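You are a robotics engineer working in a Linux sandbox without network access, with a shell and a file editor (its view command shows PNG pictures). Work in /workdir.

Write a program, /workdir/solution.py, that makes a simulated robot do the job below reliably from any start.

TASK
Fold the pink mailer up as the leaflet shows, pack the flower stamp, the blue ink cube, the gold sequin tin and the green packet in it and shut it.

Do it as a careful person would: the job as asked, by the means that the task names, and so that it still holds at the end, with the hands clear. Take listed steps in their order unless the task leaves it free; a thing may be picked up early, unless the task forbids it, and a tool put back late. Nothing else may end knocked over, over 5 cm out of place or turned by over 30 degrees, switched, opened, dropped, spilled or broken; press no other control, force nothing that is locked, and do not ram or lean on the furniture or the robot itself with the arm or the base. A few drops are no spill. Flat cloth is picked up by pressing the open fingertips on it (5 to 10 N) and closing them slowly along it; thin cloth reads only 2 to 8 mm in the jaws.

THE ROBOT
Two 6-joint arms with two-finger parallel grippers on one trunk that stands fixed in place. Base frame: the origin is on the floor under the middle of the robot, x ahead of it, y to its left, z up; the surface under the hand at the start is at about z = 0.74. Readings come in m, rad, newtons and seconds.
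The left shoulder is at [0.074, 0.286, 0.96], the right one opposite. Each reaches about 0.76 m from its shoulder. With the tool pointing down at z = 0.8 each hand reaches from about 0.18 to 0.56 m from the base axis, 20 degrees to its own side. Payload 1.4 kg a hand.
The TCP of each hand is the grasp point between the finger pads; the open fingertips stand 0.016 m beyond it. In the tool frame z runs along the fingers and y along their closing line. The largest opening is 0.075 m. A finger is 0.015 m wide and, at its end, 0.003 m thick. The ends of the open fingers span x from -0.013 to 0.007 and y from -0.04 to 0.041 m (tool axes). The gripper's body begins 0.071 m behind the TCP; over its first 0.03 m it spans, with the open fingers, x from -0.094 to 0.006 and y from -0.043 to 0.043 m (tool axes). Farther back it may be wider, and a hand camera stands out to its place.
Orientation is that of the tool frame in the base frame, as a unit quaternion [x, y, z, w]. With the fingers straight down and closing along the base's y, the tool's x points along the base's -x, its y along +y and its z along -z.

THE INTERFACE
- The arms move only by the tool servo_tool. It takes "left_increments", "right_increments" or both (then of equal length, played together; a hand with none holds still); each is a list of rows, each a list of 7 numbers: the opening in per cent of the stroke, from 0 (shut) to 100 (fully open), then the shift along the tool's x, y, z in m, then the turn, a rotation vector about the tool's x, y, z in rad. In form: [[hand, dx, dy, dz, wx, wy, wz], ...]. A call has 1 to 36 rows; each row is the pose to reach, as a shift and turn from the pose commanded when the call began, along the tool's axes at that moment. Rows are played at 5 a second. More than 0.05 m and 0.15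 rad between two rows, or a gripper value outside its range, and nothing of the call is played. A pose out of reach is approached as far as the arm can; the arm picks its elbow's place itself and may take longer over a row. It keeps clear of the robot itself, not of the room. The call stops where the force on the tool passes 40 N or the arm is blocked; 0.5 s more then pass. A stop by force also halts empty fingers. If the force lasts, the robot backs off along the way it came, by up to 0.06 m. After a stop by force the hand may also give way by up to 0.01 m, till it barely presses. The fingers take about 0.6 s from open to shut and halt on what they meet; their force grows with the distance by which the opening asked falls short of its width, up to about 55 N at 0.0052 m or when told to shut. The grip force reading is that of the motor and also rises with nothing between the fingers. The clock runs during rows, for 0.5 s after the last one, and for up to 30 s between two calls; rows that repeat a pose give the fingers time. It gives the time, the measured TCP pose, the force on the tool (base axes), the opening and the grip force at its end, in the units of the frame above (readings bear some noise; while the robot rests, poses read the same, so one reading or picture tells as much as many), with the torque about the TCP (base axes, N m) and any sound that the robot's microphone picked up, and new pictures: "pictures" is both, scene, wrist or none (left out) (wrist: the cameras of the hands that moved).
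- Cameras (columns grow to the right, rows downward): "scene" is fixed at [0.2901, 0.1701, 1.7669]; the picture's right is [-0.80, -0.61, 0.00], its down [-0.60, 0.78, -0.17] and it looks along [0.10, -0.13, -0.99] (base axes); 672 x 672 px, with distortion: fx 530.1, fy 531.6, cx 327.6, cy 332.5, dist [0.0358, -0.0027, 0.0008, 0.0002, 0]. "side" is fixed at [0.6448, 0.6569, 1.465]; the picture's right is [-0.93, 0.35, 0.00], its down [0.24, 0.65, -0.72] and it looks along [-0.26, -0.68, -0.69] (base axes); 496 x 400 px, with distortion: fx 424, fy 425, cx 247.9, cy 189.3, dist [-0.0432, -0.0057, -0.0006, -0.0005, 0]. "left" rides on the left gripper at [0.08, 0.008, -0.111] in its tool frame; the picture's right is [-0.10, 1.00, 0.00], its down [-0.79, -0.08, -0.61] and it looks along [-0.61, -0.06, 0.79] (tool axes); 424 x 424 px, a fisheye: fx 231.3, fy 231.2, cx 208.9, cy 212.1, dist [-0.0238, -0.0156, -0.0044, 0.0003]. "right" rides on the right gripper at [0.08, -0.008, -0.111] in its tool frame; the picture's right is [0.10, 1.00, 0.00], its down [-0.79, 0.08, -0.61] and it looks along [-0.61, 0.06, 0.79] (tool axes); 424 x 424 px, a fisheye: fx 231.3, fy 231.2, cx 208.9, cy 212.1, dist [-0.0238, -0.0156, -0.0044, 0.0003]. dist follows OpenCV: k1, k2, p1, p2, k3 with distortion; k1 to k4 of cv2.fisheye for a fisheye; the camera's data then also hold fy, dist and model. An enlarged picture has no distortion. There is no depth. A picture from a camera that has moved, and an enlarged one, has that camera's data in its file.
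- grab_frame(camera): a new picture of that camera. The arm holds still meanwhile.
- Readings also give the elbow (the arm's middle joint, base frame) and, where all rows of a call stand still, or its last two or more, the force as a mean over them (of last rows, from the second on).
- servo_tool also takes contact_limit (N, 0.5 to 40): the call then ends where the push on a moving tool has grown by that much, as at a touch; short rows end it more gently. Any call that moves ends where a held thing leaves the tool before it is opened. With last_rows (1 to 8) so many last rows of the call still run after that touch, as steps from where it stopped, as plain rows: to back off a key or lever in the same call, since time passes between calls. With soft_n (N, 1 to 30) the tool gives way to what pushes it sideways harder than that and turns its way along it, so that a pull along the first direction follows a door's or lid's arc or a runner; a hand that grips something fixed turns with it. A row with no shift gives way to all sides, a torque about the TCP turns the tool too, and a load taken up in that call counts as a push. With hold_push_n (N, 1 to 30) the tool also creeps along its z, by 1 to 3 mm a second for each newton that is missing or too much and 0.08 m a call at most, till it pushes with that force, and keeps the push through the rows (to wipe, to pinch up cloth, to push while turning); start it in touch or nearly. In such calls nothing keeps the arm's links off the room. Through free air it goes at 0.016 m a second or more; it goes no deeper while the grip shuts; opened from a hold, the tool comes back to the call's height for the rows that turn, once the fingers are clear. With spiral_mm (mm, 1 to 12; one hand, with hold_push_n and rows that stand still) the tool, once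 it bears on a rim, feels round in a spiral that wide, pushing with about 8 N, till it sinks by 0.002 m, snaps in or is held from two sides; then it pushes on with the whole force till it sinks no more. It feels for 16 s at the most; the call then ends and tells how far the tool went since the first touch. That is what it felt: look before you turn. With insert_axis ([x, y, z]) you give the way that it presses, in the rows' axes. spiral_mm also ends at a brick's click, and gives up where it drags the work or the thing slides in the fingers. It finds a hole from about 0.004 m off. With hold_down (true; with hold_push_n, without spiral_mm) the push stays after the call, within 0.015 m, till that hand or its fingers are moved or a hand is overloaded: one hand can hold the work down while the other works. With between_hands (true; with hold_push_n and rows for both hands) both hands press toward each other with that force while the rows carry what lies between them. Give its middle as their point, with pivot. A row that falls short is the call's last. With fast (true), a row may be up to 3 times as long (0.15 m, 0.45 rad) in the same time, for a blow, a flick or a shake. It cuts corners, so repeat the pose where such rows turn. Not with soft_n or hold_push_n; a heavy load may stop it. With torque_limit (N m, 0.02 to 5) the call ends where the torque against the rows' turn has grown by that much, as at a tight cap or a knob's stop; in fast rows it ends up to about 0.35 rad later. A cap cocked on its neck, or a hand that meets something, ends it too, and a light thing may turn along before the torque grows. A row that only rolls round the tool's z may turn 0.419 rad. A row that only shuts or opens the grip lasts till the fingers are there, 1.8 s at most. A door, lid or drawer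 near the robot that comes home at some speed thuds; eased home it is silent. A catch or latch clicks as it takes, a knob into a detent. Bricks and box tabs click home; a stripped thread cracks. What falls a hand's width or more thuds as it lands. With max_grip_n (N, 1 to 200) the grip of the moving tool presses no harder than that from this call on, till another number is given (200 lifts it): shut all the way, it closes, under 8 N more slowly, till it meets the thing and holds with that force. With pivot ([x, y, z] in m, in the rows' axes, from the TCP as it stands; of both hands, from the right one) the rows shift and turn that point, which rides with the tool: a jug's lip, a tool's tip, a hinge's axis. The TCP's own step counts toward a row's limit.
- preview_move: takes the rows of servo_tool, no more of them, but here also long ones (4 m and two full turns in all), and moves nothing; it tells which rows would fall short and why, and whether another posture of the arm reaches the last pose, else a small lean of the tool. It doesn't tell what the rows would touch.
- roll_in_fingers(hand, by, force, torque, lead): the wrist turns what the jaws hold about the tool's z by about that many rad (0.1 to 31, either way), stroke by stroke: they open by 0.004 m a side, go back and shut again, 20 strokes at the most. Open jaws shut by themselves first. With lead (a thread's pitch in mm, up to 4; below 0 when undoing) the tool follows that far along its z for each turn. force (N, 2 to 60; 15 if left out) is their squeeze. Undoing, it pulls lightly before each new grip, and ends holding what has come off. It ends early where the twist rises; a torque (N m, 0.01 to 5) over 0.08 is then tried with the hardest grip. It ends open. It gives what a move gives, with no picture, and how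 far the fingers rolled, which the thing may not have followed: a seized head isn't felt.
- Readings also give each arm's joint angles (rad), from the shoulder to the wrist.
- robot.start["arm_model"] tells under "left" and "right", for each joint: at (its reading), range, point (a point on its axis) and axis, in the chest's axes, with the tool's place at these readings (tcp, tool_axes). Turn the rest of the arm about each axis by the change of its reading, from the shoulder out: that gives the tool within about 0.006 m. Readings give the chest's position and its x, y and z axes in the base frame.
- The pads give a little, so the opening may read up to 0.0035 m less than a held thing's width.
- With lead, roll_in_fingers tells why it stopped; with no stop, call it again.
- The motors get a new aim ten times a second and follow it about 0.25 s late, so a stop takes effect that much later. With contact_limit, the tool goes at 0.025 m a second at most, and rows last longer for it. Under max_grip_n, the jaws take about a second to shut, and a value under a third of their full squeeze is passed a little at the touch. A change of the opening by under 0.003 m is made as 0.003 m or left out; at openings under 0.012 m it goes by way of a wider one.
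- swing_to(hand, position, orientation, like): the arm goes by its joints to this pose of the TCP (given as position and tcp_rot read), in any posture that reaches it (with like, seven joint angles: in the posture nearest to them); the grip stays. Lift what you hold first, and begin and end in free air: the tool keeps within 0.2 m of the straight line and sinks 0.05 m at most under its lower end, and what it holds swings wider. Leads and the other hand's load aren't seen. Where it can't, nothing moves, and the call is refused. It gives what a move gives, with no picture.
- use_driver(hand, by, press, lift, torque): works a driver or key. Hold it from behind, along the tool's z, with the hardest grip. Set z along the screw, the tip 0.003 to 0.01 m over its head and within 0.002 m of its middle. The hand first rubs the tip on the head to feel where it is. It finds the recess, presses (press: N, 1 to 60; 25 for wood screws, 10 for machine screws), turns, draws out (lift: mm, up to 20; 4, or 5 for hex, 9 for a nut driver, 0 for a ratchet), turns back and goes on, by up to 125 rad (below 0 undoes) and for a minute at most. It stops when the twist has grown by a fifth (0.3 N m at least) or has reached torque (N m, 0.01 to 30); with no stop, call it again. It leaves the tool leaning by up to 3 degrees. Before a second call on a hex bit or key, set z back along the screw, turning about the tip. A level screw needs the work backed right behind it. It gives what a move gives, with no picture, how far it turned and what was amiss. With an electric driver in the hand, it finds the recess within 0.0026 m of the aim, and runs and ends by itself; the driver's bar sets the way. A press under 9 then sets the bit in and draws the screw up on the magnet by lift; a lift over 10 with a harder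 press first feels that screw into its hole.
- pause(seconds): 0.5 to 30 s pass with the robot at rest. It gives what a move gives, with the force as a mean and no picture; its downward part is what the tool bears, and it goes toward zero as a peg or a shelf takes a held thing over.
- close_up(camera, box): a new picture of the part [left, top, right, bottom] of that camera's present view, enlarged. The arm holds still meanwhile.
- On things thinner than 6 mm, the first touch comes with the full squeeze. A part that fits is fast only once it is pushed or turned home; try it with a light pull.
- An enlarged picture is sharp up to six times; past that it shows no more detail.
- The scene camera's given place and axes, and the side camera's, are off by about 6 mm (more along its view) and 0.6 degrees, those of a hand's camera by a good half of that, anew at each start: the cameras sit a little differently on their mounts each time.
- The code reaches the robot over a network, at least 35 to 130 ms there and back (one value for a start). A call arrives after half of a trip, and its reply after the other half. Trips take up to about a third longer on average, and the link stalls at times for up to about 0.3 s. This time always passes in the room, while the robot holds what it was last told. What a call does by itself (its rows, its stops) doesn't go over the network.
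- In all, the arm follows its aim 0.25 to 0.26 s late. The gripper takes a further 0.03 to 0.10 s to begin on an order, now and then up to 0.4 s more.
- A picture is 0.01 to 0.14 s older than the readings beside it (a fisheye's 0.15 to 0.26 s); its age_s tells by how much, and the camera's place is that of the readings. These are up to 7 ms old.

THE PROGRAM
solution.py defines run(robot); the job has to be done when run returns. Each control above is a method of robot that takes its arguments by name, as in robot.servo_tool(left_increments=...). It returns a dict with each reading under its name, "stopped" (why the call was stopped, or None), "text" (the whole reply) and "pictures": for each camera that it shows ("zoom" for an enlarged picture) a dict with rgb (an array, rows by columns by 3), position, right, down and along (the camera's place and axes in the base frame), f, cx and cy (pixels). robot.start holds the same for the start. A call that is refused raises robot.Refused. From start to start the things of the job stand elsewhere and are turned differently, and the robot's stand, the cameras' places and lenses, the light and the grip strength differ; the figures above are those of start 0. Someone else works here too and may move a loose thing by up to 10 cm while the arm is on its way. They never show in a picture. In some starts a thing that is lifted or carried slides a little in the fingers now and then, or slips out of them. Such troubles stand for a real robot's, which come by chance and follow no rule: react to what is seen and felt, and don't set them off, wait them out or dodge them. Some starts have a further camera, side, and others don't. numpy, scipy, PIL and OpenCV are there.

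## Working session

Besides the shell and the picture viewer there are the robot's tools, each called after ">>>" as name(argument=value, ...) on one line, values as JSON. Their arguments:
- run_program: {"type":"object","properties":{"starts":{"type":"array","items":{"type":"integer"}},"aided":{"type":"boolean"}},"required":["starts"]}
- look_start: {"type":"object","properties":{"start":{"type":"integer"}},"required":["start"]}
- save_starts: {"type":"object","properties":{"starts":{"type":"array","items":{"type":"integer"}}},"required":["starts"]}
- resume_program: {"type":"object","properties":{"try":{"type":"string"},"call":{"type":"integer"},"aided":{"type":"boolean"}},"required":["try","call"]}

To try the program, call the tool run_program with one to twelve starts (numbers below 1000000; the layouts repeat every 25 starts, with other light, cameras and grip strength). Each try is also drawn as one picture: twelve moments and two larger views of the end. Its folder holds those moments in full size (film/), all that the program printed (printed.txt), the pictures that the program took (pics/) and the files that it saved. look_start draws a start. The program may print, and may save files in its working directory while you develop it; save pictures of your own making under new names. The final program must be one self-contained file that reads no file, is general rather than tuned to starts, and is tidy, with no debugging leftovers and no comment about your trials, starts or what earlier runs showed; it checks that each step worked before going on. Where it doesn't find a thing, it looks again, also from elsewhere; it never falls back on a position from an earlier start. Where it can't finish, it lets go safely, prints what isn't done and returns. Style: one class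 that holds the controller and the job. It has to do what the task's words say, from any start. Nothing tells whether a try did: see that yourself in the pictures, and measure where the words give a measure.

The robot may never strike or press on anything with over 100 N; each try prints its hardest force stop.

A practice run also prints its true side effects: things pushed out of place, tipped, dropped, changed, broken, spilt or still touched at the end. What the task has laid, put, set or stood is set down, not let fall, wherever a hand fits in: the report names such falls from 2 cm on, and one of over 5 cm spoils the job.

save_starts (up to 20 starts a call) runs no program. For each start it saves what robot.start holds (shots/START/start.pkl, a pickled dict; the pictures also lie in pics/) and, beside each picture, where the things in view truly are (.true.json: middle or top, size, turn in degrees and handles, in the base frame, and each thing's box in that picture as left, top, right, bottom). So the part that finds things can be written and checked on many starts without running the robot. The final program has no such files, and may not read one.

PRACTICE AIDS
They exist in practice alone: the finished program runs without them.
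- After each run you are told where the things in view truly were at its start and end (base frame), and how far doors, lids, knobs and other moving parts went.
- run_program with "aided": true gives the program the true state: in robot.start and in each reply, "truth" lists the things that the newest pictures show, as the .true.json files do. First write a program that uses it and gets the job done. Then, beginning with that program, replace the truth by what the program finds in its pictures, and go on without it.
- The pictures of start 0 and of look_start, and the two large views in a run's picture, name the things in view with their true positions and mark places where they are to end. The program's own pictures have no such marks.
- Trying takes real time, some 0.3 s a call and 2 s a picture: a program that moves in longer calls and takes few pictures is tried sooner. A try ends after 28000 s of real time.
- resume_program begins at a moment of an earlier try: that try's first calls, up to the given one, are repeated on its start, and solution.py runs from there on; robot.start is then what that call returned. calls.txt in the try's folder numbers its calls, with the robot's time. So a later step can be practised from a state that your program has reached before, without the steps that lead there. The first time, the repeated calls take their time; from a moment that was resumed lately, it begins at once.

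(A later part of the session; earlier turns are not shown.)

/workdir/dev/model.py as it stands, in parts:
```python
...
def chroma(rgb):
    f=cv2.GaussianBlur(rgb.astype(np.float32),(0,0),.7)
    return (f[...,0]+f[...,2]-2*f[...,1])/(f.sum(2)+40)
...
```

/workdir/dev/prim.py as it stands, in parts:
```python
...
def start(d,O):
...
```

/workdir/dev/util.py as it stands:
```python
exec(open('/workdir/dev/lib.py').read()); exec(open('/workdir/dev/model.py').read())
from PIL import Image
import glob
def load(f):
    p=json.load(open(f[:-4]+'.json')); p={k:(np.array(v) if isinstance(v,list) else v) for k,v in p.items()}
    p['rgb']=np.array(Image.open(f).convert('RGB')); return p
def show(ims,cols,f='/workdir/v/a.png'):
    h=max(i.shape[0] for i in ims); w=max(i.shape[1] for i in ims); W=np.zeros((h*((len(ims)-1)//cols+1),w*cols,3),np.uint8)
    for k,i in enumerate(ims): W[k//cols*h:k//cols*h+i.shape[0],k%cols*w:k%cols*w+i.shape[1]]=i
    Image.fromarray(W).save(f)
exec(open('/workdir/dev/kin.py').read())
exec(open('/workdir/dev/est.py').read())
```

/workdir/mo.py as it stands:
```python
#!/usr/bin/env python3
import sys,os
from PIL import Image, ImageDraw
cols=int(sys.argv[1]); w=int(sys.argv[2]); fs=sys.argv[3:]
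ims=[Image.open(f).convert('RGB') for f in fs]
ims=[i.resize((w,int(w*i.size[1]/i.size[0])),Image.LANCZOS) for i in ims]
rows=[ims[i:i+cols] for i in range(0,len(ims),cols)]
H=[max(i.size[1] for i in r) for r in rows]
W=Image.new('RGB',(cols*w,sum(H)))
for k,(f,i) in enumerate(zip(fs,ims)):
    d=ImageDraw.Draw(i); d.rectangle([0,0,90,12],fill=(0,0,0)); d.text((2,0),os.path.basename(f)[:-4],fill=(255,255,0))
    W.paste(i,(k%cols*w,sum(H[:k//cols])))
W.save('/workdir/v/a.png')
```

```bash
cd /workdir; cat > dev/c1.py <<'E'
exec(open('/workdir/dev/util.py').read())
for s in range(25):
    st=pickle.load(open(f'/workdir/shots/{s}/start.pkl','rb')); out=f'{s:2d}'
    for cam in('scene','left','right','side'):
        rgb=st['pictures'][cam]['rgb']; ch=chroma(rgb); l=rgb.astype(float).sum(2)
        p=ch>.08; t=ch<-.045; d=(l<.5*np.median(l[t]))
        out+=f' | {np.median(ch[p]) if p.any() else 0:.2f} {np.median(ch[t]):.2f} {np.median(ch[d]):+.2f} L{np.median(l[p]) if p.any() else 0:3.0f} {np.median(l[t]):3.0f}'
    print(out)
E
python3 dev/c1.py; python3 mo.py 4 370 shots/{7,11,18,22}/pics/000_scene.png shots/{7,11,18,22}/pics/000_right.png
```

```text
 0 | 0.11 -0.05 +0.01 L556 387 | 0.11 -0.05 +0.01 L535 447 | 0.12 -0.05 +0.00 L552 335 | 0.12 -0.05 +0.02 L538 370
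 1 | 0.13 -0.05 +0.01 L451 351 | 0.11 -0.06 -0.00 L351 266 | 0.11 -0.06 -0.01 L498 314 | 0.12 -0.06 +0.00 L387 315
 2 | 0.11 -0.06 -0.01 L406 337 | 0.14 -0.05 +0.02 L403 272 | 0.12 -0.06 -0.01 L409 281 | 0.12 -0.05 +0.00 L376 305
 3 | 0.11 -0.07 -0.00 L469 379 | 0.10 -0.07 -0.01 L525 406 | 0.11 -0.06 -0.00 L407 272 | 0.09 -0.08 -0.02 L477 384
 4 | 0.12 -0.05 +0.01 L463 370 | 0.13 -0.05 +0.00 L428 324 | 0.13 -0.05 +0.00 L405 259 | 0.13 -0.05 +0.01 L448 383
 5 | 0.13 -0.05 +0.02 L488 316 | 0.12 -0.05 +0.01 L475 395 | 0.13 -0.05 +0.01 L486 304 | 0.12 -0.05 +0.01 L470 400
 6 | 0.12 -0.06 +0.00 L394 313 | 0.11 -0.07 -0.01 L346 280 | 0.10 -0.07 -0.01 L368 268 | 0.11 -0.07 -0.01 L330 251
 7 | 0.11 -0.05 +0.01 L541 406 | 0.11 -0.06 +0.01 L442 327 | 0.12 -0.05 +0.01 L545 361 | 0.11 -0.05 +0.01 L519 395
 8 | 0.12 -0.05 +0.01 L518 385 | 0.11 -0.06 -0.00 L469 333 | 0.12 -0.05 +0.00 L440 272 | 0.13 -0.05 +0.02 L503 398
 9 | 0.11 -0.05 +0.00 L501 391 | 0.10 -0.06 -0.00 L611 453 | 0.10 -0.06 -0.00 L595 379 | 0.10 -0.06 -0.01 L598 459
10 | 0.10 -0.07 -0.01 L449 368 | 0.10 -0.07 -0.01 L404 274 | 0.10 -0.07 -0.01 L402 241 | 0.10 -0.07 -0.01 L385 325
11 | 0.10 -0.07 -0.01 L333 261 | 0.10 -0.07 -0.01 L496 357 | 0.10 -0.07 -0.02 L423 348 | 0.10 -0.07 -0.01 L520 363
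12 | 0.11 -0.06 +0.00 L535 417 | 0.10 -0.07 -0.01 L537 408 | 0.11 -0.06 -0.00 L523 365 | 0.10 -0.06 -0.00 L531 422
13 | 0.11 -0.06 +0.00 L432 357 | 0.11 -0.06 -0.00 L437 371 | 0.12 -0.06 -0.00 L404 302 | 0.11 -0.06 -0.00 L460 428
14 | 0.12 -0.05 +0.01 L495 385 | 0.12 -0.05 +0.00 L486 365 | 0.12 -0.05 +0.00 L495 327 | 0.11 -0.06 -0.00 L483 381
15 | 0.12 -0.05 +0.01 L482 411 | 0.11 -0.06 +0.00 L466 429 | 0.11 -0.06 -0.00 L481 337 | 0.11 -0.06 -0.00 L422 369
16 | 0.12 -0.06 +0.00 L419 375 | 0.11 -0.06 -0.00 L428 436 | 0.12 -0.06 +0.00 L359 303 | 0.12 -0.05 +0.00 L437 400
17 | 0.12 -0.05 +0.01 L454 368 | 0.13 -0.05 +0.02 L454 314 | 0.13 -0.05 +0.01 L392 279 | 0.12 -0.05 +0.01 L472 407
18 | 0.11 -0.06 -0.00 L347 285 | 0.12 -0.06 +0.00 L399 326 | 0.11 -0.07 -0.01 L361 236 | 0.10 -0.08 -0.01 L383 335
19 | 0.10 -0.05 +0.00 L516 422 | 0.10 -0.05 +0.01 L583 413 | 0.11 -0.05 +0.01 L575 347 | 0.10 -0.05 +0.01 L607 558
20 | 0.10 -0.06 -0.01 L548 443 | 0.10 -0.07 -0.00 L509 378 | 0.10 -0.07 -0.01 L592 399 | 0.10 -0.06 -0.00 L461 360
21 | 0.10 -0.06 -0.00 L524 415 | 0.12 -0.05 +0.00 L513 369 | 0.11 -0.06 -0.00 L504 336 | 0.10 -0.06 -0.00 L523 444
22 | 0.11 -0.07 -0.01 L376 294 | 0.12 -0.06 -0.00 L425 323 | 0.11 -0.07 -0.01 L425 268 | 0.11 -0.07 -0.01 L378 360
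23 | 0.11 -0.05 +0.00 L475 405 | 0.13 -0.05 +0.01 L498 339 | 0.11 -0.06 -0.00 L579 396 | 0.11 -0.06 +0.00 L526 457
24 | 0.12 -0.05 +0.01 L495 398 | 0.11 -0.06 -0.00 L497 381 | 0.11 -0.06 -0.01 L459 277 | 0.11 -0.06 +0.00 L403 331
```

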